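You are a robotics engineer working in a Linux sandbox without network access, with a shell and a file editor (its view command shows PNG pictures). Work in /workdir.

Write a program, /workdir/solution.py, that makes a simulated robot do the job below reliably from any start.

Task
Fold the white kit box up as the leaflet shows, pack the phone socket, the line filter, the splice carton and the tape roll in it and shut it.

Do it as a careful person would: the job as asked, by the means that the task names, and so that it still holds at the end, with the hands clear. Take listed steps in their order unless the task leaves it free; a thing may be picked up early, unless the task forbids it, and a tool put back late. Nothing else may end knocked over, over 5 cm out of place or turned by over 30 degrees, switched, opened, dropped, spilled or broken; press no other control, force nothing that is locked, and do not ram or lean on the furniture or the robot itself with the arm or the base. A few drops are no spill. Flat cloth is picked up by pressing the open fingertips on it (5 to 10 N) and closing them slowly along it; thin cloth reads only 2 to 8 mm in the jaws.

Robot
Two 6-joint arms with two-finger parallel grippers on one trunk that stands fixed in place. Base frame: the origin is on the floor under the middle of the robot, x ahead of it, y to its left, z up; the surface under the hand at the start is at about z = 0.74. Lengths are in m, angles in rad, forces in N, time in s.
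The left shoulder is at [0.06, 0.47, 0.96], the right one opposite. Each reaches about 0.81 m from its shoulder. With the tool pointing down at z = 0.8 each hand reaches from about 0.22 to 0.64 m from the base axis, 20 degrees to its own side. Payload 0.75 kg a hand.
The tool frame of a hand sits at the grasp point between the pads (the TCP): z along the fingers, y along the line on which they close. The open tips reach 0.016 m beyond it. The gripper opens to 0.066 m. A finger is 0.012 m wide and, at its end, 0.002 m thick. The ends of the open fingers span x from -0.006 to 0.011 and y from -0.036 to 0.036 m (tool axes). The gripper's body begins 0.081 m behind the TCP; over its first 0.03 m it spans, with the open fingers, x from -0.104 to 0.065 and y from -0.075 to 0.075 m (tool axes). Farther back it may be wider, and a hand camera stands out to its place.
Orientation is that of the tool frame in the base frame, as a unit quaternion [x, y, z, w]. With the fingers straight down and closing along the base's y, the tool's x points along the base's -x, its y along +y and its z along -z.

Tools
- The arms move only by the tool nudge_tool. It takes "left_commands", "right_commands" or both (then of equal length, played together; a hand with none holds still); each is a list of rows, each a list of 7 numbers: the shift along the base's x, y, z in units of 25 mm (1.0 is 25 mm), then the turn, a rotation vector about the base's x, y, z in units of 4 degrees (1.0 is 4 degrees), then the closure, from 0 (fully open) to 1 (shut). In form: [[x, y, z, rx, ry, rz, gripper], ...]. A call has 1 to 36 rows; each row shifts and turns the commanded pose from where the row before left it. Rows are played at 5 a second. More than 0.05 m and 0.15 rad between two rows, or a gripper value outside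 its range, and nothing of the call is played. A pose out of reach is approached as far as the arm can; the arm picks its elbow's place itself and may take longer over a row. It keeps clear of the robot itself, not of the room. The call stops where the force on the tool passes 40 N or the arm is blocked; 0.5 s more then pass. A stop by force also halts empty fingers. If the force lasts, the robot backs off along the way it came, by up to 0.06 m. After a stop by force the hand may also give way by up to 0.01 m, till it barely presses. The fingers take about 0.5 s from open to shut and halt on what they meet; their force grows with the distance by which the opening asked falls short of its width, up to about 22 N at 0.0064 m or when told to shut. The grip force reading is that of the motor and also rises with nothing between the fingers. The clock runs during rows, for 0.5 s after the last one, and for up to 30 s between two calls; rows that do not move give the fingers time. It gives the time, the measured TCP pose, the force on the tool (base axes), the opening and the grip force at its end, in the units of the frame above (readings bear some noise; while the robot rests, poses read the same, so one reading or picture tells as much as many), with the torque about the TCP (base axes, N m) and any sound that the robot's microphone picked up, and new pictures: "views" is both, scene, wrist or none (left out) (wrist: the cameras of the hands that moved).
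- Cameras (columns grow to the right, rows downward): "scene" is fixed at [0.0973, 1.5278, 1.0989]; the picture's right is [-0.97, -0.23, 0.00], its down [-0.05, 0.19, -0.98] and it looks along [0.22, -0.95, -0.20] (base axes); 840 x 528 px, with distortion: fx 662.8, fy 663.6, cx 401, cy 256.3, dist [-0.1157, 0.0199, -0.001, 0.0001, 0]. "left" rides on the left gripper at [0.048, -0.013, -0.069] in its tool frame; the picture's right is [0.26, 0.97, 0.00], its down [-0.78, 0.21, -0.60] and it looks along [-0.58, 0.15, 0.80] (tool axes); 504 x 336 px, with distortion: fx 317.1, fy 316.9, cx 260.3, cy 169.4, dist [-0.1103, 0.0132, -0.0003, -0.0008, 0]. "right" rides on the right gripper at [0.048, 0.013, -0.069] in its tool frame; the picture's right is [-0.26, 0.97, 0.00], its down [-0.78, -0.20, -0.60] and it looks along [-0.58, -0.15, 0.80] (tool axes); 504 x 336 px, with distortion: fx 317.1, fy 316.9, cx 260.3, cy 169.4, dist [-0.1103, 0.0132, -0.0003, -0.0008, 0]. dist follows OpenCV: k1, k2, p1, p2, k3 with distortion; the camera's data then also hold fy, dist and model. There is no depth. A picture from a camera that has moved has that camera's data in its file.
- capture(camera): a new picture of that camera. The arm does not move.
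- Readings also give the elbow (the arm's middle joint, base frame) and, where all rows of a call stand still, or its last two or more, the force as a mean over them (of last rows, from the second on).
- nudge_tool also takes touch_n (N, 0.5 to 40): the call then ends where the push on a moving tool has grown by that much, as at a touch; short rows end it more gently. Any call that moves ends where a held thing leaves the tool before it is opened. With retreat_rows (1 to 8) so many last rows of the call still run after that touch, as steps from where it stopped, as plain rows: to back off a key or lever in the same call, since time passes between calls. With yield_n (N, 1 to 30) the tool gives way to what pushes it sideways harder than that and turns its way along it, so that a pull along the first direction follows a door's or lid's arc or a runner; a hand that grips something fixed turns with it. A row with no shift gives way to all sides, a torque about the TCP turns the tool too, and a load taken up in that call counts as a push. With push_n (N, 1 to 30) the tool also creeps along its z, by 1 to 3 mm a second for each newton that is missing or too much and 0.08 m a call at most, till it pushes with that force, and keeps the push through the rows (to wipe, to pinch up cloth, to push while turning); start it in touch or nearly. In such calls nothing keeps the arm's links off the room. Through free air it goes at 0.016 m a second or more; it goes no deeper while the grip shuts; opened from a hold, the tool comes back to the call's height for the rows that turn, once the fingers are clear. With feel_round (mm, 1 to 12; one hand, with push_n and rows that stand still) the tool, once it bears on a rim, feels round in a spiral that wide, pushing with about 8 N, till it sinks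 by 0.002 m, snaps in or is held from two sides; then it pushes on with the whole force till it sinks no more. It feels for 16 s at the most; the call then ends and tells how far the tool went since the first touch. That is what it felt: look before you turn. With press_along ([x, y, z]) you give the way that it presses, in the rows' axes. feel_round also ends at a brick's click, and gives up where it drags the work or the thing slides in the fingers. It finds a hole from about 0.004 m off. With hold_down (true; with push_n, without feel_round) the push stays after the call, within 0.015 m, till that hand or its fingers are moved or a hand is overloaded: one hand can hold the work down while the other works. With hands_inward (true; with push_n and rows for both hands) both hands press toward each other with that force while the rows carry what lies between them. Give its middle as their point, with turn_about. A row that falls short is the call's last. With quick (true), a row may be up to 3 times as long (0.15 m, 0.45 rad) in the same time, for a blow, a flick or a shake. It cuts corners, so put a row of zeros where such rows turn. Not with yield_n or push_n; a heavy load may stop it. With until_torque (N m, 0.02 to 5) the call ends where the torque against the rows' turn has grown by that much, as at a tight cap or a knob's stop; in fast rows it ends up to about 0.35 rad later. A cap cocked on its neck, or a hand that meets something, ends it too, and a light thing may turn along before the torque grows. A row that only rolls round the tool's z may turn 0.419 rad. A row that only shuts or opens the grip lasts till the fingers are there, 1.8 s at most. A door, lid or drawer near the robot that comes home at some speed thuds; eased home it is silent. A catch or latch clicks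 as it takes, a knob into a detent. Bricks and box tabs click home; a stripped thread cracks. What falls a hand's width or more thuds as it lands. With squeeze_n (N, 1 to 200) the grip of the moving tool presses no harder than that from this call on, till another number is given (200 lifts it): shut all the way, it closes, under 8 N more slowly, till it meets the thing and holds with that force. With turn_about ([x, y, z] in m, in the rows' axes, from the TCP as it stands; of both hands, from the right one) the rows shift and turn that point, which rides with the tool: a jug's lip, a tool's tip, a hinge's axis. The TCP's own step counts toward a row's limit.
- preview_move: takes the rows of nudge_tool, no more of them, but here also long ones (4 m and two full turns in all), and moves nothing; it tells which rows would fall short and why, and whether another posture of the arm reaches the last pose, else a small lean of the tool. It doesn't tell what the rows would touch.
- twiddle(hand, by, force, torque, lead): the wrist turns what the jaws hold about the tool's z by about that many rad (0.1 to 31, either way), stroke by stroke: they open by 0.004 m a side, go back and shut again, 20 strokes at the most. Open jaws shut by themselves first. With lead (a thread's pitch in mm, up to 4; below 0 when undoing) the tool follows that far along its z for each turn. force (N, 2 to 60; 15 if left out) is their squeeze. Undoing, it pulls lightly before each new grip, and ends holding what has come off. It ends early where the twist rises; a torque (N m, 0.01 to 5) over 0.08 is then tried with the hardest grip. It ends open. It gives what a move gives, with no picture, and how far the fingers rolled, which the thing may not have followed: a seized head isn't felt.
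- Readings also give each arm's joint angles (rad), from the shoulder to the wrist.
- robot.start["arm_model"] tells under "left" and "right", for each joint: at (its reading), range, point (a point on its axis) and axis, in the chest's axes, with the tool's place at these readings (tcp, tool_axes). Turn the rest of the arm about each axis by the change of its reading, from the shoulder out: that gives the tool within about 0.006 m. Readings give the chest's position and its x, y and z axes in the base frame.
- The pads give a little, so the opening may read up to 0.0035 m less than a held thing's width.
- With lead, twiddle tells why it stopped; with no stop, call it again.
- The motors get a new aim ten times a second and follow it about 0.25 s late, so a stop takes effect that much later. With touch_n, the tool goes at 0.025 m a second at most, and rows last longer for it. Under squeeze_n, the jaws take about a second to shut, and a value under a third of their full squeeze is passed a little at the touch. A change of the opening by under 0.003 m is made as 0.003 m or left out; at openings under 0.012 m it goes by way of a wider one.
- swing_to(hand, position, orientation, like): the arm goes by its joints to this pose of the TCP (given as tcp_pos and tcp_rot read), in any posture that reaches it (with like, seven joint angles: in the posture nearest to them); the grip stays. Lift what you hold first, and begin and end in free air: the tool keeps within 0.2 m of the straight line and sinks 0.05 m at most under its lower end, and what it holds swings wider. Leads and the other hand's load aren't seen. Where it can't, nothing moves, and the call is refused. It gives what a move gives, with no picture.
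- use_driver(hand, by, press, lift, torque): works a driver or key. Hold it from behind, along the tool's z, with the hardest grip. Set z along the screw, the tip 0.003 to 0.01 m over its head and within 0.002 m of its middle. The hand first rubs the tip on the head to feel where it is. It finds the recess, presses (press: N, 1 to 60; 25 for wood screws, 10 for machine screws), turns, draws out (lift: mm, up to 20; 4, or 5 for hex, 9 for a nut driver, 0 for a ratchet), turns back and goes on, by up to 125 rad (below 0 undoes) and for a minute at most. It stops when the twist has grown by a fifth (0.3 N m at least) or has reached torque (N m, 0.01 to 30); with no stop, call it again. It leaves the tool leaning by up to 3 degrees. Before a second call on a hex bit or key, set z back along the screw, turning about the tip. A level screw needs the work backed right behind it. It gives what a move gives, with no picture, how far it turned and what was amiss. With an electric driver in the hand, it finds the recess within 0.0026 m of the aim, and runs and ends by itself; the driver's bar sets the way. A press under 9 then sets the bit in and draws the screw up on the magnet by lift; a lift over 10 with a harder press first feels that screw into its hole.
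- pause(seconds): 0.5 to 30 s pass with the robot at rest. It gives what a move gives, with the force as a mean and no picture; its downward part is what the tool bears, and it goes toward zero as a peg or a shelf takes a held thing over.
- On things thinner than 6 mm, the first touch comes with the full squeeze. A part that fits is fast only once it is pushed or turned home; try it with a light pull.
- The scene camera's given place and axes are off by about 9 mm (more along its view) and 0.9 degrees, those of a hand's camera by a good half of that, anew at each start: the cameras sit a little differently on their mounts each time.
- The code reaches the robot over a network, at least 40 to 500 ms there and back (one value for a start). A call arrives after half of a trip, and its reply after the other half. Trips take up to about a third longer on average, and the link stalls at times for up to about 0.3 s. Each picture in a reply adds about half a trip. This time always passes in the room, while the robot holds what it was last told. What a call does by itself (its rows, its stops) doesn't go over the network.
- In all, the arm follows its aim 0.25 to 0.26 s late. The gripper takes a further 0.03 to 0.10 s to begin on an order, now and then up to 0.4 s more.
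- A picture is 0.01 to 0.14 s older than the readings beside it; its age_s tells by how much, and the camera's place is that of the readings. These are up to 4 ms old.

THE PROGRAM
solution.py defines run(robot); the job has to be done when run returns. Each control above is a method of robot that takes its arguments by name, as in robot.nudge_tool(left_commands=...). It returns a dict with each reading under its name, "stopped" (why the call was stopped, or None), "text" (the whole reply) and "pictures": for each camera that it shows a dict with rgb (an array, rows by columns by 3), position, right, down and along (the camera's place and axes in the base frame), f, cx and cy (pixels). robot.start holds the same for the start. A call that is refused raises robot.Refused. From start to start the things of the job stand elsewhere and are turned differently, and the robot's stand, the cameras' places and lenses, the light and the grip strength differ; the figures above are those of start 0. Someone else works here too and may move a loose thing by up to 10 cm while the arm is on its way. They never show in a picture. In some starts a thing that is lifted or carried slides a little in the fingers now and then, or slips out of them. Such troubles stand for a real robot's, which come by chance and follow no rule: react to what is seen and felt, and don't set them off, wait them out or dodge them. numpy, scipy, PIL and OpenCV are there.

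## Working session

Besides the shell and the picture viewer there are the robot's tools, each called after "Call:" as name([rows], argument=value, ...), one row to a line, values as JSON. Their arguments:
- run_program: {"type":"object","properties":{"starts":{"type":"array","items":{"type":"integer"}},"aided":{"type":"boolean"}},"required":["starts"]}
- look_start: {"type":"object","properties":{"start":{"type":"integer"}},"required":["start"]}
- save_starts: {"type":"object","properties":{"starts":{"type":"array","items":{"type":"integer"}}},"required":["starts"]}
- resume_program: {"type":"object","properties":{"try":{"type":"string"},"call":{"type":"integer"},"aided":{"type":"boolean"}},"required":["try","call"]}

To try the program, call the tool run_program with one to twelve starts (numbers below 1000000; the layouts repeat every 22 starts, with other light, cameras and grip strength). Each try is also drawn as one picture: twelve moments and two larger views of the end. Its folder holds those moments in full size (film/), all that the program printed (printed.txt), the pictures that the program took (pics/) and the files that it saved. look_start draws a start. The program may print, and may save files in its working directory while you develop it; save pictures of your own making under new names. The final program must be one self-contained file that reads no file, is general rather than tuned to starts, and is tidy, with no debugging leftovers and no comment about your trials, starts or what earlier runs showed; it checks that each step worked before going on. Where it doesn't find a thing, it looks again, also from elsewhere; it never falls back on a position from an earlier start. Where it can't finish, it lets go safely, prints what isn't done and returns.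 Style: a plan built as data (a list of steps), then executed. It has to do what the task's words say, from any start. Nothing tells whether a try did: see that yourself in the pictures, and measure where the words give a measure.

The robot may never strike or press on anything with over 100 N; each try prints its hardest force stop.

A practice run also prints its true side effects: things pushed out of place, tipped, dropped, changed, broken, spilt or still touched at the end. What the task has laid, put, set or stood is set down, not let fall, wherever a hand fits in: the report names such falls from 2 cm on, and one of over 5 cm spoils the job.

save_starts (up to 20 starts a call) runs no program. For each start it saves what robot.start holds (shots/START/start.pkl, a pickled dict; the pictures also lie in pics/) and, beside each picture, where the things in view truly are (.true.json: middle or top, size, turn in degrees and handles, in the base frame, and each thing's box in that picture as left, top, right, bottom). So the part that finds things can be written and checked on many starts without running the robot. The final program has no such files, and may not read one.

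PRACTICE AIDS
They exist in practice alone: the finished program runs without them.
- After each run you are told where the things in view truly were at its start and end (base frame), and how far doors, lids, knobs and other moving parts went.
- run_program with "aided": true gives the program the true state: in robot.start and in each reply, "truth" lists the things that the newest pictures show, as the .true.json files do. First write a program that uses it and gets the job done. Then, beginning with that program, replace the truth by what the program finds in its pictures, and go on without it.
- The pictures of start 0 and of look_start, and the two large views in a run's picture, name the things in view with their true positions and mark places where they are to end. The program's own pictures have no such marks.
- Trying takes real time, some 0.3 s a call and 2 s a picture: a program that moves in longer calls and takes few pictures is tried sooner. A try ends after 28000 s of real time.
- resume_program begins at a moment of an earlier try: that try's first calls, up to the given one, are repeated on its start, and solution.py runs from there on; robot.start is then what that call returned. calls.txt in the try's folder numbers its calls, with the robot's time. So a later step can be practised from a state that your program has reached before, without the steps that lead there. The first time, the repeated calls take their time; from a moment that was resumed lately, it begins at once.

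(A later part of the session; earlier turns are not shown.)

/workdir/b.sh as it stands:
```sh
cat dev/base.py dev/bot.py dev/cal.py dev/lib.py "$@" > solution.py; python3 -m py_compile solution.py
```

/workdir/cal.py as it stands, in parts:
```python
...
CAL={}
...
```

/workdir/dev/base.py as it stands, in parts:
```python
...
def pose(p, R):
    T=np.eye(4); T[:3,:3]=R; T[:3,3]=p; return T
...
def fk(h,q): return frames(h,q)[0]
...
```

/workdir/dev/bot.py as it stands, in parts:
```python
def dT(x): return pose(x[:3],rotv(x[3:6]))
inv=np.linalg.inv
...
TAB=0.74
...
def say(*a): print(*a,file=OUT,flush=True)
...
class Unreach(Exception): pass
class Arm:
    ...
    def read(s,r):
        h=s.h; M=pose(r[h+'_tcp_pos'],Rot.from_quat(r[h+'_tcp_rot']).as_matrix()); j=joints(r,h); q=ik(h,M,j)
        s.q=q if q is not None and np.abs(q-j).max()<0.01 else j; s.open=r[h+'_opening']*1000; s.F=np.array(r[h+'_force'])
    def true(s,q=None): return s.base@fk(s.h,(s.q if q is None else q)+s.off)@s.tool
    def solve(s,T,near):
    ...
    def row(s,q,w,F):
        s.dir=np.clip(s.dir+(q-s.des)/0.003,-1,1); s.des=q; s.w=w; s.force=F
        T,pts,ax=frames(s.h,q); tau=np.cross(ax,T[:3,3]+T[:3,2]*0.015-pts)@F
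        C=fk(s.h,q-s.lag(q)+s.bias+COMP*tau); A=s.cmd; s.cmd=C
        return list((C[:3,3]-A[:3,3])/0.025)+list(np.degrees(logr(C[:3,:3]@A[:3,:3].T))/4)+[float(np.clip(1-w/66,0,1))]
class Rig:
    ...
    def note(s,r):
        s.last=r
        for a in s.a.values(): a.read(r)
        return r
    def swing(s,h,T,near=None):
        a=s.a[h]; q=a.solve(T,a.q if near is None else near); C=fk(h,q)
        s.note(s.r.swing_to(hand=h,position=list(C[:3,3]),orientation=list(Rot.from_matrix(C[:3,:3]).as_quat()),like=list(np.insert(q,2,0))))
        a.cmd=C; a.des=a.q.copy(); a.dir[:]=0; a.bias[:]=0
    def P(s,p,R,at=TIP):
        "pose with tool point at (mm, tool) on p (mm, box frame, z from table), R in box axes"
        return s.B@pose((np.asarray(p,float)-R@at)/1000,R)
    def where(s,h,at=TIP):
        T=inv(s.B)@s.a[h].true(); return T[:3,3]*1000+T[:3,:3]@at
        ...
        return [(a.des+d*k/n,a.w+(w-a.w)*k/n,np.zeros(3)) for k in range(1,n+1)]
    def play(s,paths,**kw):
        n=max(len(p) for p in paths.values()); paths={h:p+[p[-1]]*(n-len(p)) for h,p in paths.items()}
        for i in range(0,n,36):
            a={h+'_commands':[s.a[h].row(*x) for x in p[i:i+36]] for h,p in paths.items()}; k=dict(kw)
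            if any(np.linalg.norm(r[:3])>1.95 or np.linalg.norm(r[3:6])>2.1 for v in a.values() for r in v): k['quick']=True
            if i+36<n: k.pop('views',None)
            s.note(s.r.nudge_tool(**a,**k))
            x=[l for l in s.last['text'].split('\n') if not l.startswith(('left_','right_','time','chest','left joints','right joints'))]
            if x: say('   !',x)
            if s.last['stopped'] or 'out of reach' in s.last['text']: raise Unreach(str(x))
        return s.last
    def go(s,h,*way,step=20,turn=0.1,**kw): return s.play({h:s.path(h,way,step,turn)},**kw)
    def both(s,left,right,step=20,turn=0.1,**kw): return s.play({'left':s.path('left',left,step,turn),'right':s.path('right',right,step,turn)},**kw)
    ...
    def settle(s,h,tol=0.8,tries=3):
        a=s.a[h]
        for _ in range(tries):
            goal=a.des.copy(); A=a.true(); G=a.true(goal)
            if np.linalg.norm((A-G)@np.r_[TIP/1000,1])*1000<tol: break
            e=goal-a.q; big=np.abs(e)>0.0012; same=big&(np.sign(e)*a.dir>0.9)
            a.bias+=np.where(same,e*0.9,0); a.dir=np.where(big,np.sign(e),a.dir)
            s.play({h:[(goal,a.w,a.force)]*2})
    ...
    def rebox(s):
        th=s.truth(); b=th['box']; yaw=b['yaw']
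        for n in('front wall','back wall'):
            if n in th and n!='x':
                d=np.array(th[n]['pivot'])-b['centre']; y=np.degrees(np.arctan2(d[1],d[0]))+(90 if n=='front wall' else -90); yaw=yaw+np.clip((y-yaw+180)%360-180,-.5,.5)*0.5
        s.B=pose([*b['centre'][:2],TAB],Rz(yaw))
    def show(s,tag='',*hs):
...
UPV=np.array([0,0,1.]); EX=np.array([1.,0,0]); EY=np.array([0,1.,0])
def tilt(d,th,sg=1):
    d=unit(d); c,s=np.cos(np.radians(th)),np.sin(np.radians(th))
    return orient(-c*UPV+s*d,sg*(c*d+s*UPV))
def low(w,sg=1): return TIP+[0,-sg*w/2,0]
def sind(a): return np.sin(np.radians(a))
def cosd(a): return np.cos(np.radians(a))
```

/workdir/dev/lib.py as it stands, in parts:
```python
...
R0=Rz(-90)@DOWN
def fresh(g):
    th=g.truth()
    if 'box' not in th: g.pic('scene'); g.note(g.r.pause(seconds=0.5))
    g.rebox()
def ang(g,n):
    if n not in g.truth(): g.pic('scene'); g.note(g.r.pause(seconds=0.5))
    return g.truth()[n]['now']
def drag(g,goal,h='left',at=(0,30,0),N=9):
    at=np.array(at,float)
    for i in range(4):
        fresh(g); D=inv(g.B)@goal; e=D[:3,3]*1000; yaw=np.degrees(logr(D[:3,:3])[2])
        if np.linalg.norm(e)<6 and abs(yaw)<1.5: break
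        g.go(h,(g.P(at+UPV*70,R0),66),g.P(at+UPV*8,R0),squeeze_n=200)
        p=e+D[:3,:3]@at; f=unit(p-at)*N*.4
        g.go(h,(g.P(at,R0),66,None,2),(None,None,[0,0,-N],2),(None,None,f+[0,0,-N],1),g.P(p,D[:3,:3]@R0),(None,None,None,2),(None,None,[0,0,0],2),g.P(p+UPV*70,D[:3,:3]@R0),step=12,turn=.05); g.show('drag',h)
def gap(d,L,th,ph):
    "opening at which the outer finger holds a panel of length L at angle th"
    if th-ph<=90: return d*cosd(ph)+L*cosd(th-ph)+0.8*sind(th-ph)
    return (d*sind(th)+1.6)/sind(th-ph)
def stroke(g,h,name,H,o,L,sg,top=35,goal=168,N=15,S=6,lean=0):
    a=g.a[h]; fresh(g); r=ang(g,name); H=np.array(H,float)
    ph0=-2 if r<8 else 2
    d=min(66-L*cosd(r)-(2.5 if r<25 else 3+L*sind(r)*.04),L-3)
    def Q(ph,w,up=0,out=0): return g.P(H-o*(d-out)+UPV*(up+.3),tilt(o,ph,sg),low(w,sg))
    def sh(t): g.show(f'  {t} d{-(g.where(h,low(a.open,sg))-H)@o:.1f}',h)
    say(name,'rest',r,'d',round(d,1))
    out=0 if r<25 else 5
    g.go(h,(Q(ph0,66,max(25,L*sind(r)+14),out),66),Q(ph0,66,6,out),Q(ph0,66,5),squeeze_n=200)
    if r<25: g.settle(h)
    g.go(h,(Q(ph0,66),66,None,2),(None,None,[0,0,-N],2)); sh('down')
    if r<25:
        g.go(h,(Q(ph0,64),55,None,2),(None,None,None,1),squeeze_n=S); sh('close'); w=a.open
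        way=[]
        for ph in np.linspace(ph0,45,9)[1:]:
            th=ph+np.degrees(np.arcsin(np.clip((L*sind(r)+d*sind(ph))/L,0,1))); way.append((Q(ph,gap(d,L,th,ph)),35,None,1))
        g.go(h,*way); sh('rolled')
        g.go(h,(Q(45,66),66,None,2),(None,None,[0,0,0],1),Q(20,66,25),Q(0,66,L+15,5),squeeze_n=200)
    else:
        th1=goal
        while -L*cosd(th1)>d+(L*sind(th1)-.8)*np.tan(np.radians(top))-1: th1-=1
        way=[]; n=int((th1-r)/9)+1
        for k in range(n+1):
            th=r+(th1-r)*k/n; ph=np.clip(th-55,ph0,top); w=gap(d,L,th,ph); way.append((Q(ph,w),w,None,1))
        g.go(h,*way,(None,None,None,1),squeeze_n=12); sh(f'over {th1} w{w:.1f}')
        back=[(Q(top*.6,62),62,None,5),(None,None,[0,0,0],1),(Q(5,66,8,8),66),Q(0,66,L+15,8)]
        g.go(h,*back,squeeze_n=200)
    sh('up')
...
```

View /workdir/runs/017_start14/film.png

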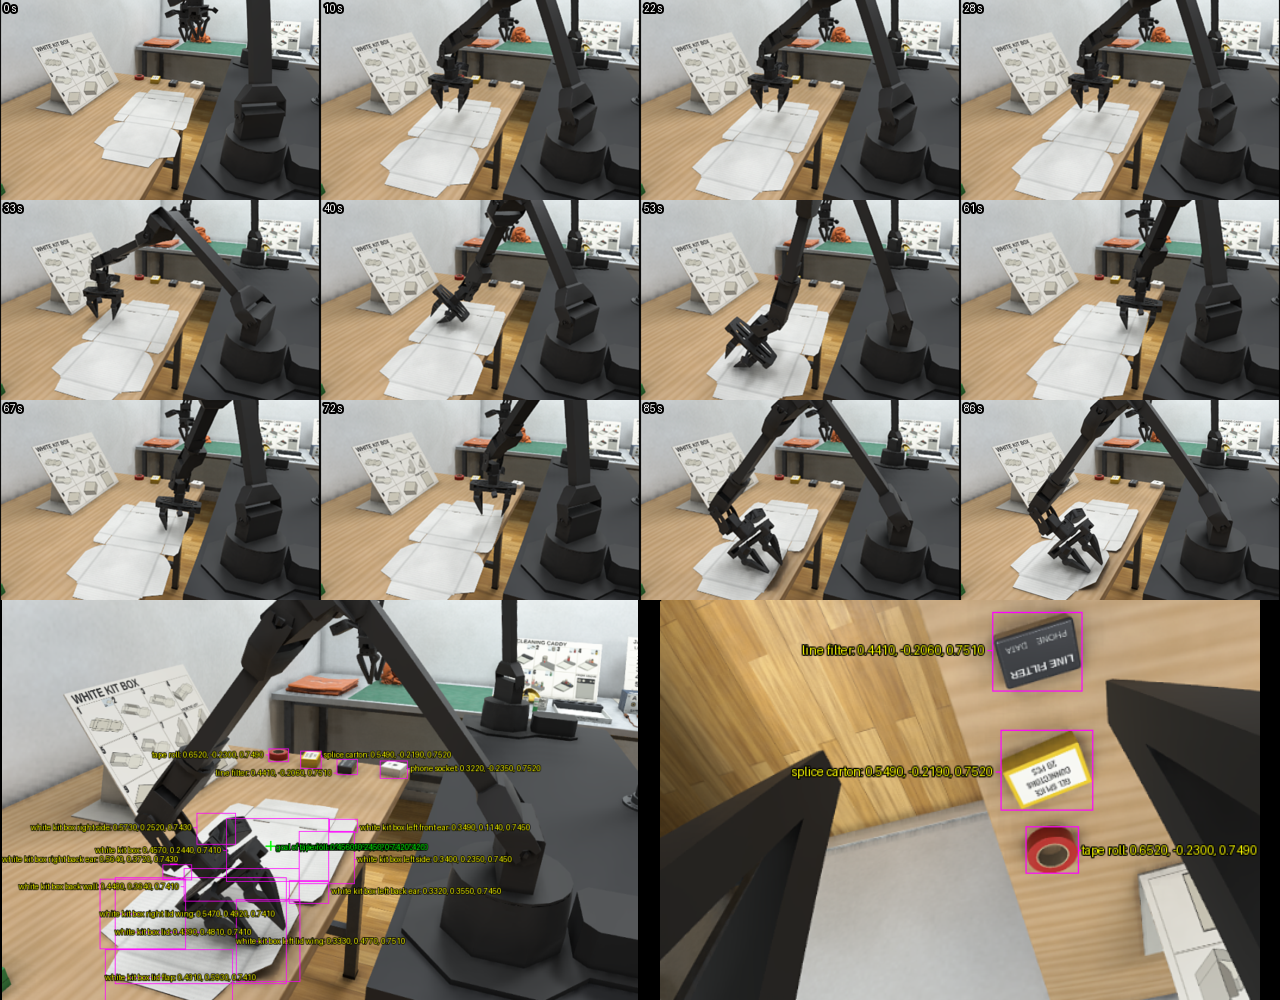

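```bash
cd /workdir; python3 - <<'P'
import re
s=open('dev/bot.py').read()
old=s[s.index("    def play(s,paths,**kw):\n        n=max(len(p) for p in paths.values()); paths"):s.index("    def go(s,h,*way")]
new='''    def play(s,paths,soft=False,**kw):
        n=max(len(p) for p in paths.values()); paths={h:p+[p[-1]]*(n-len(p)) for h,p in paths.items()}; i=0; s.lost=False
        while i<n:
            a={h+'_commands':[s.a[h].row(*x) for x in p[i:i+36]] for h,p in paths.items()}; k=dict(kw)
            if any(np.linalg.norm(r[:3])>1.95 or np.linalg.norm(r[3:6])>2.1 for v in a.values() for r in v): k['quick']=True
            if i+36<n: k.pop('views',None)
            s.note(s.r.nudge_tool(**a,**k))
            x=[l for l in s.last['text'].split('\\n') if not l.startswith(('left_','right_','time','chest','left joints','right joints'))]
            if x: say('   !',x)
            if s.last['stopped'] or 'out of reach' in s.last['text']:
                for h in paths: s.a[h].resync()
                m=re.search(r'stopped in row (\\d+).*held thing left',s.last['text'])
                if m: s.lost=True; i+=int(m[1]); continue
                if soft: break
                raise Unreach(str(x))
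            i+=36
        return s.last
'''
s=s.replace(old,new).replace("def dT(x)","import re\ndef dT(x)")
s=s.replace("    def true(s,q=None)","    def resync(s): s.cmd=fk(s.h,s.q); s.des=s.q.copy(); s.dir[:]=0; s.bias[:]=0; s.force=np.zeros(3)\n    def true(s,q=None)")
open('dev/bot.py','w').write(s)
P
python3 - <<'P'
import json,glob,numpy as np
for i in range(22):
    th={}
    for f in glob.glob(f'/workdir/shots/{i}/pics/*.true.json'):
        for t in json.load(open(f))['things']: th[t['name']]=t
    b=th.get('white kit box')
    s=f"{i:2d} box {b['centre'][0]:.2f},{b['centre'][1]:.2f},{b['yaw']:4.0f} |" if b else f'{i} |'
    for n in ['phone socket','line filter','splice carton','tape roll']:
        if n in th:
            c=np.array(th[n]['centre'][:2]); s+=f" {n[:2]} {c[0]:.2f},{c[1]:5.2f} y{th[n].get('yaw',0):4.0f} L{np.hypot(*(c-[.06,.47])):.2f} R{np.hypot(*(c-[.06,-.47])):.2f} |"
    print(s)
P
```

```text
 0 box 0.44,0.35,  50 | ph 0.38, 0.01 y-127 L0.56 R0.58 | li 0.46,-0.05 y  79 L0.66 R0.58 | sp 0.35, 0.11 y -99 L0.46 R0.65 | ta 0.56, 0.06 y -12 L0.65 R0.72 |
 1 box 0.35,0.16,  11 | ph 0.46,-0.10 y -75 L0.69 R0.54 | li 0.56,-0.01 y 107 L0.69 R0.67 | sp 0.31,-0.12 y  74 L0.64 R0.43 | ta 0.55,-0.15 y-177 L0.79 R0.58 |
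 2 box 0.41,0.17,  37 | ph 0.33,-0.15 y-175 L0.68 R0.42 | li 0.45,-0.10 y 161 L0.69 R0.54 | sp 0.60,-0.19 y -37 L0.85 R0.61 | ta 0.55,-0.10 y-158 L0.75 R0.62 |
 3 box 0.48,0.02,   5 | ph 0.36,-0.23 y -29 L0.76 R0.39 | li 0.44,-0.24 y -89 L0.81 R0.44 | sp 0.61,-0.27 y -68 L0.92 R0.59 | ta 0.52,-0.20 y 107 L0.81 R0.53 |
 4 box 0.39,0.12,   7 | ph 0.30,-0.15 y -78 L0.67 R0.40 | li 0.39,-0.16 y  77 L0.71 R0.45 | sp 0.46,-0.14 y -90 L0.73 R0.52 | ta 0.58,-0.14 y-141 L0.80 R0.61 |
 5 box 0.45,0.14,  34 | ph 0.32,-0.10 y -93 L0.63 R0.45 | li 0.40,-0.13 y -83 L0.69 R0.47 | sp 0.55,-0.15 y 166 L0.79 R0.59 | ta 0.65,-0.08 y-137 L0.81 R0.70 |
 6 box 0.45,0.13,  18 | ph 0.30,-0.13 y 124 L0.65 R0.42 | li 0.37,-0.14 y -89 L0.68 R0.46 | sp 0.46,-0.15 y   2 L0.74 R0.51 | ta 0.63,-0.13 y  70 L0.83 R0.67 |
 7 box 0.51,0.22, -15 | ph 0.41,-0.06 y  -1 L0.63 R0.54 | li 0.35, 0.03 y -33 L0.53 R0.58 | sp 0.51,-0.05 y -98 L0.69 R0.62 | ta 0.60,-0.10 y 145 L0.79 R0.65 |
 8 box 0.47,0.29,  -3 | ph 0.36,-0.01 y -46 L0.57 R0.55 | li 0.48,-0.04 y  80 L0.66 R0.60 | sp 0.38,-0.10 y -19 L0.65 R0.49 | ta 0.56,-0.00 y-177 L0.69 R0.68 |
 9 box 0.45,0.09,   3 | ph 0.32,-0.18 y  90 L0.70 R0.39 | li 0.40,-0.20 y -24 L0.75 R0.44 | sp 0.52,-0.18 y -10 L0.80 R0.54 | ta 0.67,-0.19 y-132 L0.90 R0.67 |
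10 box 0.47,0.28, -24 | ph 0.39,-0.07 y   0 L0.63 R0.51 | li 0.30, 0.02 y 160 L0.51 R0.54 | sp 0.58,-0.06 y -45 L0.74 R0.66 | ta 0.49,-0.16 y 110 L0.76 R0.53 |
11 box 0.42,0.18,   7 | ph 0.30,-0.09 y -42 L0.61 R0.44 | li 0.40,-0.16 y -90 L0.71 R0.46 | sp 0.62,-0.15 y -51 L0.83 R0.64 | ta 0.53,-0.17 y 165 L0.79 R0.56 |
12 box 0.49,0.17,  23 | ph 0.32,-0.12 y-173 L0.64 R0.44 | li 0.40,-0.18 y 178 L0.74 R0.44 | sp 0.42,-0.12 y   1 L0.69 R0.50 | ta 0.60,-0.18 y-122 L0.84 R0.61 |
13 box 0.47,0.23,  21 | ph 0.48,-0.04 y -12 L0.66 R0.60 | li 0.31, 0.07 y -18 L0.47 R0.59 | sp 0.31,-0.02 y 123 L0.55 R0.51 | ta 0.61,-0.04 y -33 L0.74 R0.70 |
14 box 0.42,0.09,   6 | ph 0.32,-0.23 y -99 L0.75 R0.35 | li 0.44,-0.21 y -88 L0.78 R0.46 | sp 0.55,-0.22 y -80 L0.84 R0.55 | ta 0.65,-0.23 y-173 L0.92 R0.64 |
15 box 0.46,0.05, -17 | ph 0.36,-0.19 y -84 L0.72 R0.42 | li 0.44,-0.15 y-117 L0.73 R0.49 | sp 0.53,-0.16 y  58 L0.78 R0.56 | ta 0.68,-0.13 y  25 L0.86 R0.71 |
16 box 0.35,0.08,   5 | ph 0.31,-0.15 y   6 L0.67 R0.40 | li 0.62, 0.09 y-132 L0.67 R0.79 | sp 0.48,-0.12 y 129 L0.73 R0.54 | ta 0.66,-0.13 y 175 L0.85 R0.69 |
17 box 0.37,0.10, -16 | ph 0.33,-0.18 y-156 L0.70 R0.40 | li 0.65,-0.18 y  -7 L0.88 R0.66 | sp 0.45,-0.13 y -95 L0.72 R0.51 | ta 0.52,-0.15 y -77 L0.77 R0.56 |
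18 box 0.47,0.21,  17 | ph 0.35,-0.10 y -70 L0.64 R0.47 | li 0.44,-0.09 y-114 L0.67 R0.54 | sp 0.63,-0.18 y  64 L0.87 R0.64 | ta 0.54,-0.06 y 113 L0.71 R0.63 |
19 box 0.47,0.22, -17 | ph 0.29,-0.12 y -84 L0.64 R0.42 | li 0.34,-0.04 y  -6 L0.58 R0.52 | sp 0.45,-0.09 y -35 L0.68 R0.54 | ta 0.64,-0.10 y  55 L0.81 R0.68 |
20 box 0.38,0.11,  20 | ph 0.33,-0.22 y 110 L0.74 R0.37 | li 0.62,-0.27 y  91 L0.93 R0.60 | sp 0.49,-0.26 y  21 L0.84 R0.48 | ta 0.58,-0.12 y 158 L0.78 R0.63 |
21 box 0.43,0.02, -16 | ph 0.38,-0.26 y-141 L0.80 R0.38 | li 0.63,-0.23 y 150 L0.90 R0.62 | sp 0.48,-0.28 y -98 L0.86 R0.46 | ta 0.64,-0.14 y -65 L0.84 R0.67 |
```

```bash
cd /workdir; cat > dev/e10.py <<'P'
def first(g,h,name,H,o,L,sg,N=14,S=4,n=3,gapmm=3,dmax=16,top=45):
    a=g.a[h]; fresh(g); r=ang(g,name); H=np.array(H,float); ph0=-2; d=min(66-L-gapmm,dmax); w0=d+L+gapmm
    def Q(ph,w,up=0,out=0): return g.P(H-o*(d-out)+UPV*(up+.3),tilt(o,ph,sg),low(w,sg))
    g.go(h,(Q(ph0,w0,50),w0),Q(ph0,w0,6),squeeze_n=200); g.settle(h)
    g.go(h,(Q(ph0,w0),w0,None,2),(None,None,[0,0,-N],2)); z=g.where(h,low(-a.open,sg))[2]
    g.go(h,(Q(ph0,w0-gapmm),w0-12,None,2),(None,None,None,1),squeeze_n=S); w=a.open; gf=g.last[h+'_gripper_force']
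    way=[]
    for k,ph in enumerate(np.linspace(ph0,top,n+1)[1:]):
        th=ph+np.degrees(np.arcsin(np.clip((d*sind(ph))/L,0,1))); way.append((Q(ph,gap(d,L,th,ph)),30,None,1))
    g.go(h,*way); w2=a.open; t2=ang(g,name); lost=g.lost
    g.go(h,(None,66,None,1),squeeze_n=200); g.go(h,(None,None,[0,0,0],1),(Q(top,66,4),66,None,1),Q(20,66,25),Q(0,66,60))
    say(name,f'N{N} S{S} n{n} | zout {z:.1f} w {w:.1f}/{d+L} g{gf} | w2 {w2:.0f} ang {t2} {lost} rest {r} -> {ang(g,name)}')
PAN={'right side':([91,10,0],EX,52,1),'right lid wing':([87.5,255,0],EX,45.1,1),'left side':([-91,10,0],-EX,52,-1),'left lid wing':([-87.5,255,0],-EX,45.1,-1),'lid flap':([0,328.7,0],EY,44.7,1)}
def main(robot):
    g=Rig(robot,CAL[14]); g.rebox(); h='left'; k=14 if g.B[0,3]>.4 else 20
    g=Rig(robot,CAL[k]); g.rebox()
    g.swing(h,g.P([0,30,90],R0))
    drag(g,pose([0.45,0.25,TAB],np.eye(3)))
    g.note(robot.pause(seconds=0.6))
    V=dict(S=5,n=2) if k==14 else dict(S=11,n=3,N=16)
    for n,p in PAN.items(): first(g,h,n,*p,**V)
P
sh b.sh dev/e10.py; cat > last2.sh <<'P'
# print out.txt of the newest N runs
for d in $(ls -dt runs/* | head -${1:-2} | sort); do echo "== $d"; grep -v '^drag' $d/out.txt | tail -${2:-60}; tail -3 $d/printed.txt; done; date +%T
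P
```

```text
(no output)
```

Call:
run_program(starts=[14,20], aided=true)

```text
start 14: the program crashed; ended at 55 s after 26 calls; force stops 0; side effects: kit box lid is still touched; picture: runs/018_start14/film.png
truly, at the start (base frame, m): white kit box middle [0.421, 0.092, 0.741], turned 6.0 degrees; phone socket middle [0.322, -0.235, 0.752], turned -99.0 degrees; white kit box inside top [0.421, 0.093, 0.742], turned 6.0 degrees; line filter middle [0.441, -0.206, 0.751], turned -88.0 degrees; splice carton middle [0.549, -0.219, 0.752], turned -80.0 degrees; tape roll middle [0.652, -0.23, 0.749], turned -173.0 degrees; white kit box inner wall middle [0.44, -0.084, 0.741], turned to -0.0 degrees (shut 90.0, open 0.0); white kit box left side middle [0.304, 0.079, 0.741], turned to 0.0 degrees (shut 90.0, open 0.0); white kit box wall top middle [0.437, -0.057, 0.741], turned to -0.0 degrees (shut 90.0, open 0.0); white kit box left front ear middle [0.318, -0.041, 0.741], turned to -0.0 degrees (shut 90.0, open 0.0); white kit box front wall middle [0.434, -0.028, 0.741], turned to -0.0 degrees (shut 90.0, open 0.0); white kit box left back ear middle [0.292, 0.199, 0.741], turned to 0.0 degrees (shut 90.0, open 0.0); white kit box back wall middle [0.408, 0.212, 0.741], turned to -0.0 degrees (shut 90.0, open 0.0); white kit box right front ear middle [0.55, -0.017, 0.741], turned to -0.0 degrees (shut 90.0, open 0.0); white kit box left lid wing middle [0.287, 0.32, 0.741], turned to 0.0 degrees (shut 90.0, open 0.0); white kit box right side middle [0.537, 0.104, 0.741], turned to 0.0 degrees (shut 90.0, open 0.0)
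truly, at the end (base frame, m): white kit box middle [0.443, 0.247, 0.741], turned 6.0 degrees; phone socket middle [0.322, -0.235, 0.752], turned -99.0 degrees; white kit box inside top [0.443, 0.248, 0.742], turned 6.0 degrees; line filter middle [0.441, -0.206, 0.751], turned -88.0 degrees; splice carton middle [0.549, -0.219, 0.752], turned -80.0 degrees; tape roll middle [0.652, -0.23, 0.749], turned -173.0 degrees; white kit box right lid wing middle [0.523, 0.499, 0.742], turned to 2.1 degrees (shut 90.0, open 0.0); white kit box lid middle [0.416, 0.483, 0.741], turned to 0.0 degrees (shut 90.0, open 0.0); white kit box lid flap middle [0.403, 0.595, 0.741], turned to 0.2 degrees (shut 90.0, open 0.0); white kit box right back ear middle [0.545, 0.379, 0.741], turned to 0.3 degrees (shut 90.0, open 0.0); white kit box back wall middle [0.429, 0.367, 0.741], turned to -0.0 degrees (shut 90.0, open 0.0); white kit box left lid wing middle [0.308, 0.475, 0.741], turned to 0.1 degrees (shut 90.0, open 0.0); white kit box left back ear middle [0.313, 0.353, 0.741], turned to 0.3 degrees (shut 90.0, open 0.0); white kit box right side middle [0.559, 0.26, 0.741], turned to 0.2 degrees (shut 90.0, open 0.0); white kit box left side middle [0.327, 0.234, 0.741], turned to 0.3 degrees (shut 90.0, open 0.0); white kit box right front ear middle [0.573, 0.139, 0.741], turned to 0.3 degrees (shut 90.0, open 0.0)
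truly, parts that move: white kit box inner wall turns from 90 (shut) to 0 (open) degrees: -0 at the start, -0 to -0 on the way, 0 at the end; white kit box left side turns from 90 (shut) to 0 (open) degrees: 0 at the start, 0 to 0.3 on the way, 0.3 at the end; white kit box wall top turns from 90 (shut) to 0 (open) degrees: -0 at the start, -0 to -0 on the way, 0 at the end; white kit box left front ear turns from 90 (shut) to 0 (open) degrees: -0 at the start, -0 to 0.2 on the way, 0.2 at the end; white kit box front wall turns from 90 (shut) to 0 (open) degrees: -0 at the start, -0 to 0.2 on the way, 0.1 at the end; white kit box left back ear turns from 90 (shut) to 0 (open) degrees: 0 at the start, 0 to 0.3 on the way, 0.3 at the end; white kit box back wall turns from 90 (shut) to 0 (open) degrees: -0 at the start, -0.1 to -0 on the way, -0 at the end; white kit box right front ear turns from 90 (shut) to 0 (open) degrees: -0 at the start, -0 to 0.3 on the way, 0.3 at the end
Traceback (most recent call last):
  File "solution.py", line 70, in run
    try: main(L)
         ~~~~^^^
  File "solution.py", line 309, in main
    for n,p in PAN.items(): first(g,h,n,*p,**V)
                            ~~~~~^^^^^^^^^^^^^^
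  File "solution.py", line 298, in first
    g.go(h,*way); w2=a.open; t2=ang(g,name); lost=g.lost
    ~~~~^^^^^^^^
  File "solution.py", line 195, in go
    def go(s,h,*way,step=20,turn=0.1,**kw): return s.play({h:s.path(h,way,step,turn)},**kw)
                                                   ~~~~~~^^^^^^^^^^^^^^^^^^^^^^^^^^^^^^^^^^
  File "solution.py", line 192, in play
    raise Unreach(str(x))
<run_path>.Unreach: ["left hand out of reach, approached as far as the arm can: row 2 (row 2: the arm can't take that pose from this posture; short by 0.012 m and 0.209 rad)"]

start 20: the program crashed; ended at 59 s after 26 calls; force stops 0; side effects: kit box lid is still touched; picture: runs/018_start20/film.png
truly, at the start (base frame, m): white kit box middle [0.377, 0.114, 0.741], turned 20.0 degrees; phone socket middle [0.33, -0.223, 0.752], turned 110.0 degrees; white kit box inside top [0.377, 0.115, 0.742], turned 20.0 degrees; line filter middle [0.624, -0.271, 0.751], turned 91.0 degrees; splice carton middle [0.492, -0.256, 0.752], turned 21.0 degrees; tape roll middle [0.578, -0.119, 0.749], turned 158.0 degrees; white kit box left side middle [0.267, 0.074, 0.741], turned to -0.0 degrees (shut 90.0, open 0.0); white kit box front wall middle [0.418, 0.0, 0.741], turned to 0.0 degrees (shut 90.0, open 0.0); white kit box left front ear middle [0.308, -0.04, 0.741], turned to 0.0 degrees (shut 90.0, open 0.0); white kit box wall top middle [0.427, -0.026, 0.741], turned to -0.0 degrees (shut 90.0, open 0.0); white kit box back wall middle [0.336, 0.227, 0.741], turned to -0.1 degrees (shut 90.0, open 0.0); white kit box left back ear middle [0.227, 0.187, 0.741], turned to -0.0 degrees (shut 90.0, open 0.0); white kit box right side middle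 [0.487, 0.153, 0.741], turned to -0.0 degrees (shut 90.0, open 0.0); white kit box inner wall middle [0.437, -0.053, 0.741], turned to -0.0 degrees (shut 90.0, open 0.0); white kit box right front ear middle [0.528, 0.039, 0.741], turned to 0.0 degrees (shut 90.0, open 0.0); white kit box right back ear middle [0.446, 0.266, 0.741], turned to -0.0 degrees (shut 90.0, open 0.0)
truly, at the end (base frame, m): white kit box middle [0.45, 0.248, 0.741], turned 19.0 degrees; phone socket middle [0.33, -0.223, 0.752], turned 110.0 degrees; white kit box inside top [0.45, 0.249, 0.742], turned 19.0 degrees; line filter middle [0.624, -0.271, 0.751], turned 91.0 degrees; splice carton middle [0.492, -0.256, 0.752], turned 21.0 degrees; tape roll middle [0.578, -0.119, 0.749], turned 158.0 degrees; white kit box right lid wing middle [0.476, 0.511, 0.741], turned to 0.1 degrees (shut 90.0, open 0.0); white kit box lid middle [0.375, 0.473, 0.741], turned to 0.0 degrees (shut 90.0, open 0.0); white kit box lid flap middle [0.339, 0.58, 0.741], turned to 0.0 degrees (shut 90.0, open 0.0); white kit box right back ear middle [0.523, 0.399, 0.743], turned to 0.3 degrees (shut 90.0, open 0.0); white kit box back wall middle [0.412, 0.362, 0.741], turned to -0.0 degrees (shut 90.0, open 0.0); white kit box left lid wing middle [0.271, 0.442, 0.741], turned to 0.1 degrees (shut 90.0, open 0.0); white kit box left back ear middle [0.302, 0.324, 0.741], turned to 0.2 degrees (shut 90.0, open 0.0); white kit box right side middle [0.561, 0.285, 0.743], turned to 3.8 degrees (shut 90.0, open 0.0); white kit box left side middle [0.339, 0.21, 0.741], turned to 0.2 degrees (shut 90.0, open 0.0); earth bar middle [0.72, 0.74, 0.746], turned -94.0 degrees
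truly, parts that move: white kit box left side turns from 90 (shut) to 0 (open) degrees: -0 at the start, -0 to 0.2 on the way, 0.2 at the end; white kit box front wall turns from 90 (shut) to 0 (open) degrees: 0 at the start, 0 to 0.2 on the way, 0.2 at the end; white kit box left front ear turns from 90 (shut) to 0 (open) degrees: 0 at the start, 0 to 0.2 on the way, 0 at the end; white kit box wall top turns from 90 (shut) to 0 (open) degrees: -0 at the start, -0 to -0 on the way, -0 at the end; white kit box back wall turns from 90 (shut) to 0 (open) degrees: -0.1 at the start, -0.1 to 0.1 on the way, -0 at the end; white kit box left back ear turns from 90 (shut) to 0 (open) degrees: -0 at the start, -0 to 0.2 on the way, 0.2 at the end; white kit box right side turns from 90 (shut) to 0 (open) degrees: -0 at the start, -0 to 3.8 on the way, 3.8 at the end; white kit box inner wall turns from 90 (shut) to 0 (open) degrees: -0 at the start, -0 to -0 on the way, 0 at the end
Traceback (most recent call last):
  File "solution.py", line 70, in run
    try: main(L)
         ~~~~^^^
  File "solution.py", line 309, in main
    for n,p in PAN.items(): first(g,h,n,*p,**V)
                            ~~~~~^^^^^^^^^^^^^^
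  File "solution.py", line 298, in first
    g.go(h,*way); w2=a.open; t2=ang(g,name); lost=g.lost
    ~~~~^^^^^^^^
  File "solution.py", line 195, in go
    def go(s,h,*way,step=20,turn=0.1,**kw): return s.play({h:s.path(h,way,step,turn)},**kw)
                                                   ~~~~~~^^^^^^^^^^^^^^^^^^^^^^^^^^^^^^^^^^
  File "solution.py", line 192, in play
    raise Unreach(str(x))
<run_path>.Unreach: ["left hand out of reach, approached as far as the arm can: row 2 (row 2: the arm can't take that pose from this posture; short by 0.003 m and 0.052 rad)"]
```

```bash
cd /workdir; sh last2.sh
```

```text
== runs/018_start14
right side N14 S5 n2 | zout -1.9 w 62.3/63 g6.5 | w2 32 ang 0.1 False rest 0.3 -> 0.2
   ! ["left hand out of reach, approached as far as the arm can: row 2 (row 2: the arm can't take that pose from this posture; short by 0.012 m and 0.209 rad)"]
  File "solution.py", line 192, in play
    raise Unreach(str(x))
<run_path>.Unreach: ["left hand out of reach, approached as far as the arm can: row 2 (row 2: the arm can't take that pose from this posture; short by 0.012 m and 0.209 rad)"]
== runs/018_start20
right side N16 S11 n3 | zout -2.0 w 60.5/63 g8.8 | w2 32 ang 3.7 False rest 0.3 -> 3.7
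   ! ["left hand out of reach, approached as far as the arm can: row 2 (row 2: the arm can't take that pose from this posture; short by 0.003 m and 0.052 rad)"]
  File "solution.py", line 192, in play
    raise Unreach(str(x))
<run_path>.Unreach: ["left hand out of reach, approached as far as the arm can: row 2 (row 2: the arm can't take that pose from this posture; short by 0.003 m and 0.052 rad)"]
08:35:49
```

```bash
cd /workdir; head -12 runs/018_start14/calls.txt; grep drag runs/018_start14/out.txt; cat > dev/e11.py <<'P'
def first(g,h,name,H,o,L,sg,N=14,S=4,gapmm=3,dmax=16,ph0=-2):
    a=g.a[h]; fresh(g); r=ang(g,name); H=np.array(H,float); d=min(66-L-gapmm,dmax); w0=d+L+gapmm
    def Q(ph,w,up=0,out=0): return g.P(H-o*(d-out)+UPV*(up+.3),tilt(o,ph,sg),low(w,sg))
    g.go(h,(Q(ph0,w0,50),w0),Q(ph0,w0,6),squeeze_n=200); g.settle(h)
    g.go(h,(Q(ph0,w0),w0,None,2),(None,None,[0,0,-N],2))
    say(name,f'N{N} S{S} d{d:.1f} L+d {L+d:.1f}')
    def sh(t):
        fresh(g); A=g.where(h,low(a.open,sg)); O=g.where(h,low(-a.open,sg)); th=ang(g,name)
        say(f"  {t} th{th} w{a.open:.1f} g{g.last[h+'_gripper_force']} anch d{-(A-H)@o:.1f} z{A[2]:.1f} out r{(O-H)@o:.1f} z{O[2]:.1f} edge z{L*sind(th):.1f} diff{L*sind(th)-O[2]:.1f} {g.lost}")
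    B=g.B.copy()
    g.go(h,(Q(ph0,w0-gapmm),w0-12,None,2),(None,None,None,1),squeeze_n=S); sh('shut')
    g.note(g.r.pause(seconds=2)); sh('wait')
    for ph in (2,5,5,9,13,18,25):
        th=ph+np.degrees(np.arcsin(np.clip((d*sind(ph))/L,0,1))); g.B=B
        g.go(h,(Q(ph,gap(d,L,th,ph)),30,None,1)); sh(f'ph{ph}')
        if a.open<L: break
    g.B=B; g.go(h,(None,66,None,1),squeeze_n=200); g.go(h,(None,None,[0,0,0],1),(Q(ph,66,4),66,None,1),Q(0,66,60))
    say('  rest',ang(g,name))
PAN={'right side':([91,10,0],EX,52,1),'right lid wing':([87.5,255,0],EX,45.1,1),'left side':([-91,10,0],-EX,52,-1),'left lid wing':([-87.5,255,0],-EX,45.1,-1),'lid flap':([0,328.7,0],EY,44.7,1)}
def main(robot):
    g=Rig(robot,CAL[14]); fresh(g); h='left'
    g.swing(h,g.P([0,30,90],R0))
    for (n,p),V in zip(PAN.items(),[dict(S=2),dict(S=2),dict(S=8),dict(S=8),dict(S=16,N=18)]): first(g,h,n,*p,**V)
P
sh b.sh dev/e11.py
```

```text
1 2.0 s swing_to
2 3.6 s nudge_tool
3 10.1 s nudge_tool
4 11.8 s nudge_tool
5 16.0 s nudge_tool
6 17.8 s nudge_tool
7 22.0 s nudge_tool
8 23.6 s nudge_tool
9 27.5 s nudge_tool
10 28.7 s pause
11 31.1 s nudge_tool
12 32.0 s nudge_tool
drag t10 l[49.8, 184.6, 70.7] e[1.1, 0.7, 0.7] w66.0 F[-1, 0, -5] g0.0 | box 40,125,1 yaw-0 tilt0 
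drag t16 l[9.8, 57.5, 71.2] e[1.6, -0.9, 1.2] w66.0 F[1, -1, -5] g0.1 | box 6,19,1 yaw-0 tilt0 
drag t22 l[4.3, 39.8, 70.4] e[2.3, 0.8, 0.4] w66.0 F[-1, -1, -5] g0.0 | box 1,5,1 yaw-1 tilt0 
drag t28 l[2.6, 34.7, 71.0] e[1.5, 0.7, 1.0] w66.0 F[-1, 0, -4] g0.0 | box -2,3,1 yaw-0 tilt0 
```

Call:
resume_program(try="018_start14", call=10, aided=true)

```text
start 14: the program ran to its end; ended at 128 s after 72 calls; force stops 0; side effects: none; picture: runs/019_start14/film.png
truly, at the start (base frame, m): white kit box middle [0.421, 0.092, 0.741], turned 6.0 degrees; phone socket middle [0.322, -0.235, 0.752], turned -99.0 degrees; white kit box inside top [0.421, 0.093, 0.742], turned 6.0 degrees; line filter middle [0.441, -0.206, 0.751], turned -88.0 degrees; splice carton middle [0.549, -0.219, 0.752], turned -80.0 degrees; tape roll middle [0.652, -0.23, 0.749], turned -173.0 degrees; white kit box inner wall middle [0.44, -0.084, 0.741], turned to -0.0 degrees (shut 90.0, open 0.0); white kit box left side middle [0.304, 0.079, 0.741], turned to 0.0 degrees (shut 90.0, open 0.0); white kit box wall top middle [0.437, -0.057, 0.741], turned to -0.0 degrees (shut 90.0, open 0.0); white kit box left front ear middle [0.318, -0.041, 0.741], turned to -0.0 degrees (shut 90.0, open 0.0); white kit box front wall middle [0.434, -0.028, 0.741], turned to -0.0 degrees (shut 90.0, open 0.0); white kit box left back ear middle [0.292, 0.199, 0.741], turned to 0.0 degrees (shut 90.0, open 0.0); white kit box back wall middle [0.408, 0.212, 0.741], turned to -0.0 degrees (shut 90.0, open 0.0); white kit box right front ear middle [0.55, -0.017, 0.741], turned to -0.0 degrees (shut 90.0, open 0.0); white kit box left lid wing middle [0.287, 0.32, 0.741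], turned to 0.0 degrees (shut 90.0, open 0.0); white kit box right side middle [0.537, 0.104, 0.741], turned to 0.0 degrees (shut 90.0, open 0.0)
truly, at the end (base frame, m): white kit box middle [0.441, 0.233, 0.741], turned 7.0 degrees; phone socket middle [0.322, -0.235, 0.752], turned -99.0 degrees; white kit box inside top [0.441, 0.234, 0.742], turned 7.0 degrees; line filter middle [0.441, -0.206, 0.751], turned -88.0 degrees; splice carton middle [0.549, -0.219, 0.752], turned -80.0 degrees; tape roll middle [0.652, -0.23, 0.749], turned -173.0 degrees; white kit box lid flap middle [0.397, 0.581, 0.741], turned to 1.0 degrees (shut 90.0, open 0.0); white kit box lid middle [0.412, 0.469, 0.741], turned to 0.0 degrees (shut 90.0, open 0.0); white kit box right lid wing middle [0.519, 0.486, 0.741], turned to 0.4 degrees (shut 90.0, open 0.0); white kit box left lid wing middle [0.304, 0.459, 0.746], turned to 13.6 degrees (shut 90.0, open 0.0); white kit box back wall middle [0.426, 0.352, 0.741], turned to -0.0 degrees (shut 90.0, open 0.0); white kit box right back ear middle [0.542, 0.366, 0.743], turned to 0.2 degrees (shut 90.0, open 0.0); white kit box left back ear middle [0.311, 0.337, 0.745], turned to 0.2 degrees (shut 90.0, open 0.0); white kit box right side middle [0.557, 0.247, 0.742], turned to 3.3 degrees (shut 90.0, open 0.0); white kit box left side middle [0.325, 0.218, 0.745], turned to 8.1 degrees (shut 90.0, open 0.0); white kit box inner wall middle [0.463, 0.057, 0.741], turned to -0.0 degrees (shut 90.0, open 0.0)
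truly, parts that move: white kit box inner wall turns from 90 (shut) to 0 (open) degrees: -0 at the start, -0 to -0 on the way, -0 at the end; white kit box left side turns from 90 (shut) to 0 (open) degrees: 0 at the start, 0 to 29.1 on the way, 8.1 at the end; white kit box wall top turns from 90 (shut) to 0 (open) degrees: -0 at the start, -0 to -0 on the way, -0 at the end; white kit box left front ear turns from 90 (shut) to 0 (open) degrees: -0 at the start, -0 to 0.3 on the way, 0.2 at the end; white kit box front wall turns from 90 (shut) to 0 (open) degrees: -0 at the start, -0 to 0.5 on the way, 0.5 at the end; white kit box left back ear turns from 90 (shut) to 0 (open) degrees: 0 at the start, 0 to 0.3 on the way, 0.2 at the end; white kit box back wall turns from 90 (shut) to 0 (open) degrees: -0 at the start, -0.2 to 0.2 on the way, -0 at the end; white kit box right front ear turns from 90 (shut) to 0 (open) degrees: -0 at the start, -0 to 0.2 on the way, 0.2 at the end
```

```bash
cd /workdir; sh last2.sh 1
```

```text
== runs/019_start14
right side N14 S2 d11.0 L+d 63.0
  shut th1.0 w58.8 g5.4 anch d7.6 z-0.1 out r51.2 z-1.6 edge z0.9 diff2.5 False
  wait th0.9 w56.0 g4.5 anch d4.6 z-0.2 out r51.4 z-1.8 edge z0.8 diff2.6 False
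  ph2 th4.5 w56.0 g3.9 anch d4.6 z-0.0 out r51.4 z1.5 edge z4.1 diff2.5 False
  ph5 th8.0 w55.9 g3.9 anch d4.2 z0.2 out r51.5 z4.7 edge z7.2 diff2.5 False
  ph5 th8.0 w55.9 g3.0 anch d4.2 z0.2 out r51.5 z4.7 edge z7.2 diff2.5 False
  ph9 th12.0 w55.8 g2.9 anch d4.1 z0.5 out r51.1 z8.6 edge z10.8 diff2.2 False
  ph13 th16.1 w55.5 g2.2 anch d4.0 z0.5 out r50.2 z12.3 edge z14.4 diff2.1 False
  ph18 th2.8 w54.0 g0.0 anch d4.7 z0.8 out r47.0 z16.4 edge z2.5 diff-13.9 False
  ph25 th2.8 w37.6 g0.0 anch d4.3 z1.1 out r30.1 z16.3 edge z2.5 diff-13.7 False
  rest 2.9
right lid wing N14 S2 d16.0 L+d 61.1
  shut th0.5 w59.3 g7.3 anch d15.3 z0.1 out r44.0 z-1.6 edge z0.4 diff2.0 False
  wait th1.0 w53.0 g6.4 anch d10.4 z-0.0 out r42.6 z-1.4 edge z0.8 diff2.2 False
  ph2 th5.6 w50.9 g9.9 anch d5.6 z0.3 out r45.3 z2.1 edge z4.4 diff2.3 False
  ph5 th7.0 w48.2 g3.7 anch d2.9 z0.3 out r45.1 z4.1 edge z5.5 diff1.4 False
  ph5 th7.3 w48.2 g4.0 anch d3.0 z0.3 out r45.0 z4.2 edge z5.7 diff1.5 False
  ph9 th0.0 w46.5 g0.1 anch d4.0 z0.6 out r42.1 z7.3 edge z0.0 diff-7.3 False
  ph13 th0.1 w30.8 g0.0 anch d2.8 z0.3 out r27.4 z6.3 edge z0.1 diff-6.3 False
  rest 0.1
left side N14 S8 d11.0 L+d 63.0
  shut th0.2 w58.8 g6.7 anch d5.5 z0.7 out r53.3 z-0.9 edge z0.2 diff1.1 False
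  wait th0.2 w58.7 g6.4 anch d5.4 z0.7 out r53.3 z-0.9 edge z0.2 diff1.1 False
  ph2 th4.3 w56.4 g8.9 anch d5.6 z0.7 out r50.7 z2.9 edge z3.9 diff1.0 False
  ph5 th7.6 w56.3 g8.1 anch d5.6 z0.9 out r50.5 z6.0 edge z6.9 diff0.9 False
  ph5 th7.7 w56.3 g8.7 anch d5.6 z0.8 out r50.4 z6.1 edge z7.0 diff0.9 False
  ph9 th11.6 w56.2 g7.7 anch d4.6 z0.6 out r50.9 z9.3 edge z10.5 diff1.1 False
  ph13 th16.2 w56.0 g7.6 anch d4.8 z0.9 out r49.8 z13.5 edge z14.5 diff1.0 False
  ph18 th21.7 w55.7 g6.5 anch d5.3 z1.0 out r47.7 z18.2 edge z19.2 diff1.0 False
  ph25 th29.1 w55.3 g5.0 anch d5.0 z1.2 out r45.3 z24.3 edge z25.3 diff1.0 False
  rest 8.0
left lid wing N14 S8 d16.0 L+d 61.1
  shut th0.2 w62.9 g8.6 anch d17.6 z0.8 out r45.2 z-1.9 edge z0.2 diff2.1 False
  wait th0.2 w62.9 g8.8 anch d17.6 z0.8 out r45.2 z-1.9 edge z0.2 diff2.1 False
  ph2 th5.7 w62.7 g8.6 anch d17.7 z0.8 out r45.0 z2.1 edge z4.5 diff2.3 False
  ph5 th10.2 w62.5 g7.5 anch d17.8 z0.9 out r44.5 z5.7 edge z8.0 diff2.2 False
  ph5 th10.4 w62.4 g7.4 anch d17.8 z1.0 out r44.4 z5.9 edge z8.1 diff2.3 False
  ph9 th15.6 w62.1 g6.7 anch d17.8 z0.7 out r43.6 z9.6 edge z12.1 diff2.5 False
  ph13 th21.1 w61.7 g5.3 anch d17.7 z1.1 out r42.6 z14.1 edge z16.2 diff2.2 False
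  ph18 th28.3 w60.8 g7.7 anch d17.9 z1.2 out r40.2 z19.1 edge z21.4 diff2.3 False
  ph25 th37.6 w59.5 g8.6 anch d18.0 z1.2 out r36.5 z25.2 edge z27.5 diff2.3 False
  rest 13.6
lid flap N18 S16 d16.0 L+d 60.7
  shut th0.4 w60.1 g15.8 anch d15.7 z0.2 out r44.3 z-1.7 edge z0.3 diff2.0 False
  wait th0.4 w60.0 g15.2 anch d15.7 z0.3 out r44.3 z-1.7 edge z0.3 diff2.0 False
  ph2 th4.8 w50.0 g6.9 anch d6.0 z0.8 out r44.0 z2.8 edge z3.7 diff1.0 False
  ph5 th0.9 w30.8 g0.1 anch d-1.0 z0.6 out r31.6 z3.3 edge z0.7 diff-2.6 False
  rest 1.0
08:40:36
```

```bash
cd /workdir
python3 - <<'P'
s=open('/workdir/dev/lib.py').read()
s=s[:s.index('def stroke')]
s+='''def lift(g,h,name,H,o,L,sg,N=16,S=8,top=45,shut=True,dmax=16):
    a=g.a[h]; fresh(g); r=ang(g,name); H=np.array(H,float); ph0=-1.8; d=min(66-L-3,dmax); w0=d+L+3
    def Q(ph,w,up=0): return g.P(H-o*d+UPV*(up+.3),tilt(o,ph,sg),low(w,sg))
    def sh(t): g.show(f'  {t} d{-(g.where(h,low(a.open,sg))-H)@o:.1f}',h)
    g.go(h,(Q(ph0,w0,70),w0),Q(ph0,w0,6),squeeze_n=200); g.settle(h)
    g.go(h,(Q(ph0,w0),w0,None,2),(None,None,[0,0,-N],2))
    g.go(h,(Q(ph0,w0-3),w0-12,None,2),(None,None,None,1),squeeze_n=S); w=a.open; d=np.clip(w-L*cosd(r),2,d)
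    way=[]
    for ph in np.r_[0:24:2.,24:top:4,top]:
        th=ph+np.degrees(np.arcsin(np.clip((L*sind(r)+d*sind(ph))/L,0,1))); way.append((Q(ph,gap(d,L,th,ph)),30,None,1))
    g.go(h,*way); sh(f'{name} w{w:.1f} rolled'); ok=a.open>L-8
    if ok and shut:
        w=a.open; g.go(h,*[(Q(top,x),x,None,1) for x in np.r_[w:3:-6,3]],(None,None,None,1),squeeze_n=12); sh('shut')
    w=a.open
    g.go(h,(None,None,[0,0,-8],1),*[(Q(top,x),x,None,1) for x in np.linspace(w,66,5)[1:]],squeeze_n=200)
    g.go(h,(None,None,[0,0,0],1),(Q(top,66,5),66,None,1),Q(top-15,66,30),Q(0,66,70)); sh('up')
    return ok
def over(g,h,name,H,o,L,sg,N=14,goal=176,d=None,top=16):
    a=g.a[h]; fresh(g); r=ang(g,name); H=np.array(H,float); d=d or min(L+4,66-L*max(cosd(r),0)-4)
    def Q(ph,w,up=0,out=0): return g.P(H-o*(d-out)+UPV*(up+.3),tilt(o,ph,sg),low(w,sg))
    def sh(t): g.show(f'  {t} d{-(g.where(h,low(a.open,sg))-H)@o:.1f}',h)
    g.go(h,(Q(8,66,L+15,8),66),Q(8,66,8,8),Q(8,66,4),squeeze_n=200)
    g.go(h,(Q(8,66),66,None,1),(None,None,[0,0,-N],2)); way=[]
    for th in np.linspace(r,goal,12):
        ph=np.interp(th,[r,110,140,176],[8,28,28,top]); w=gap(d,L,th,ph); way.append((Q(ph,w),w,None,1))
    g.go(h,*way,(None,None,None,1)); sh(f'over w{w:.1f}')
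    g.go(h,(None,None,[0,0,-8],1),(Q(22,40),40,None,3),(Q(15,66),66,None,3))
    g.go(h,(None,None,[0,0,0],1),Q(8,66,8,8),Q(0,66,L+20,8)); sh('up')
PAN={'right side':([91,10,0],EX,52,1),'right lid wing':([87.5,255,0],EX,45.1,1),'left side':([-91,10,0],-EX,52,-1),'left lid wing':([-87.5,255,0],-EX,45.1,-1),'lid flap':([0,328.7,0],EY,44.7,1)}
'''
open('/workdir/dev/lib.py','w').write(s)
P
cat > dev/e12.py <<'P'
def main(robot):
    g=Rig(robot,CAL[14]); fresh(g); h='left'
    g.swing(h,g.P([0,30,90],R0))
    n='right lid wing'; lift(g,h,n,*PAN[n]); over(g,h,n,*PAN[n])
    fresh(g); g.go(h,(g.P([125,255,70],R0),0),g.P([125,255,38],R0)); 
    for x in (95,88,80,70): g.go(h,g.P([x,255,38],R0),step=4); g.show('push',h)
    g.go(h,g.P([100,255,70],R0)); g.show('off',h)
    n='left lid wing'; lift(g,h,n,*PAN[n],shut=False); fresh(g)
    g.go(h,(g.P([-118,255,60],R0),0),g.P([-118,255,4],R0),step=8); g.show('flat',h); g.go(h,g.P([-118,255,70],R0)); g.show('off',h)
    n='right side'; lift(g,h,n,*PAN[n])
    n='left side'; lift(g,h,n,*PAN[n],top=36)
P
sh b.sh dev/e12.py
```

```text
(no output)
```

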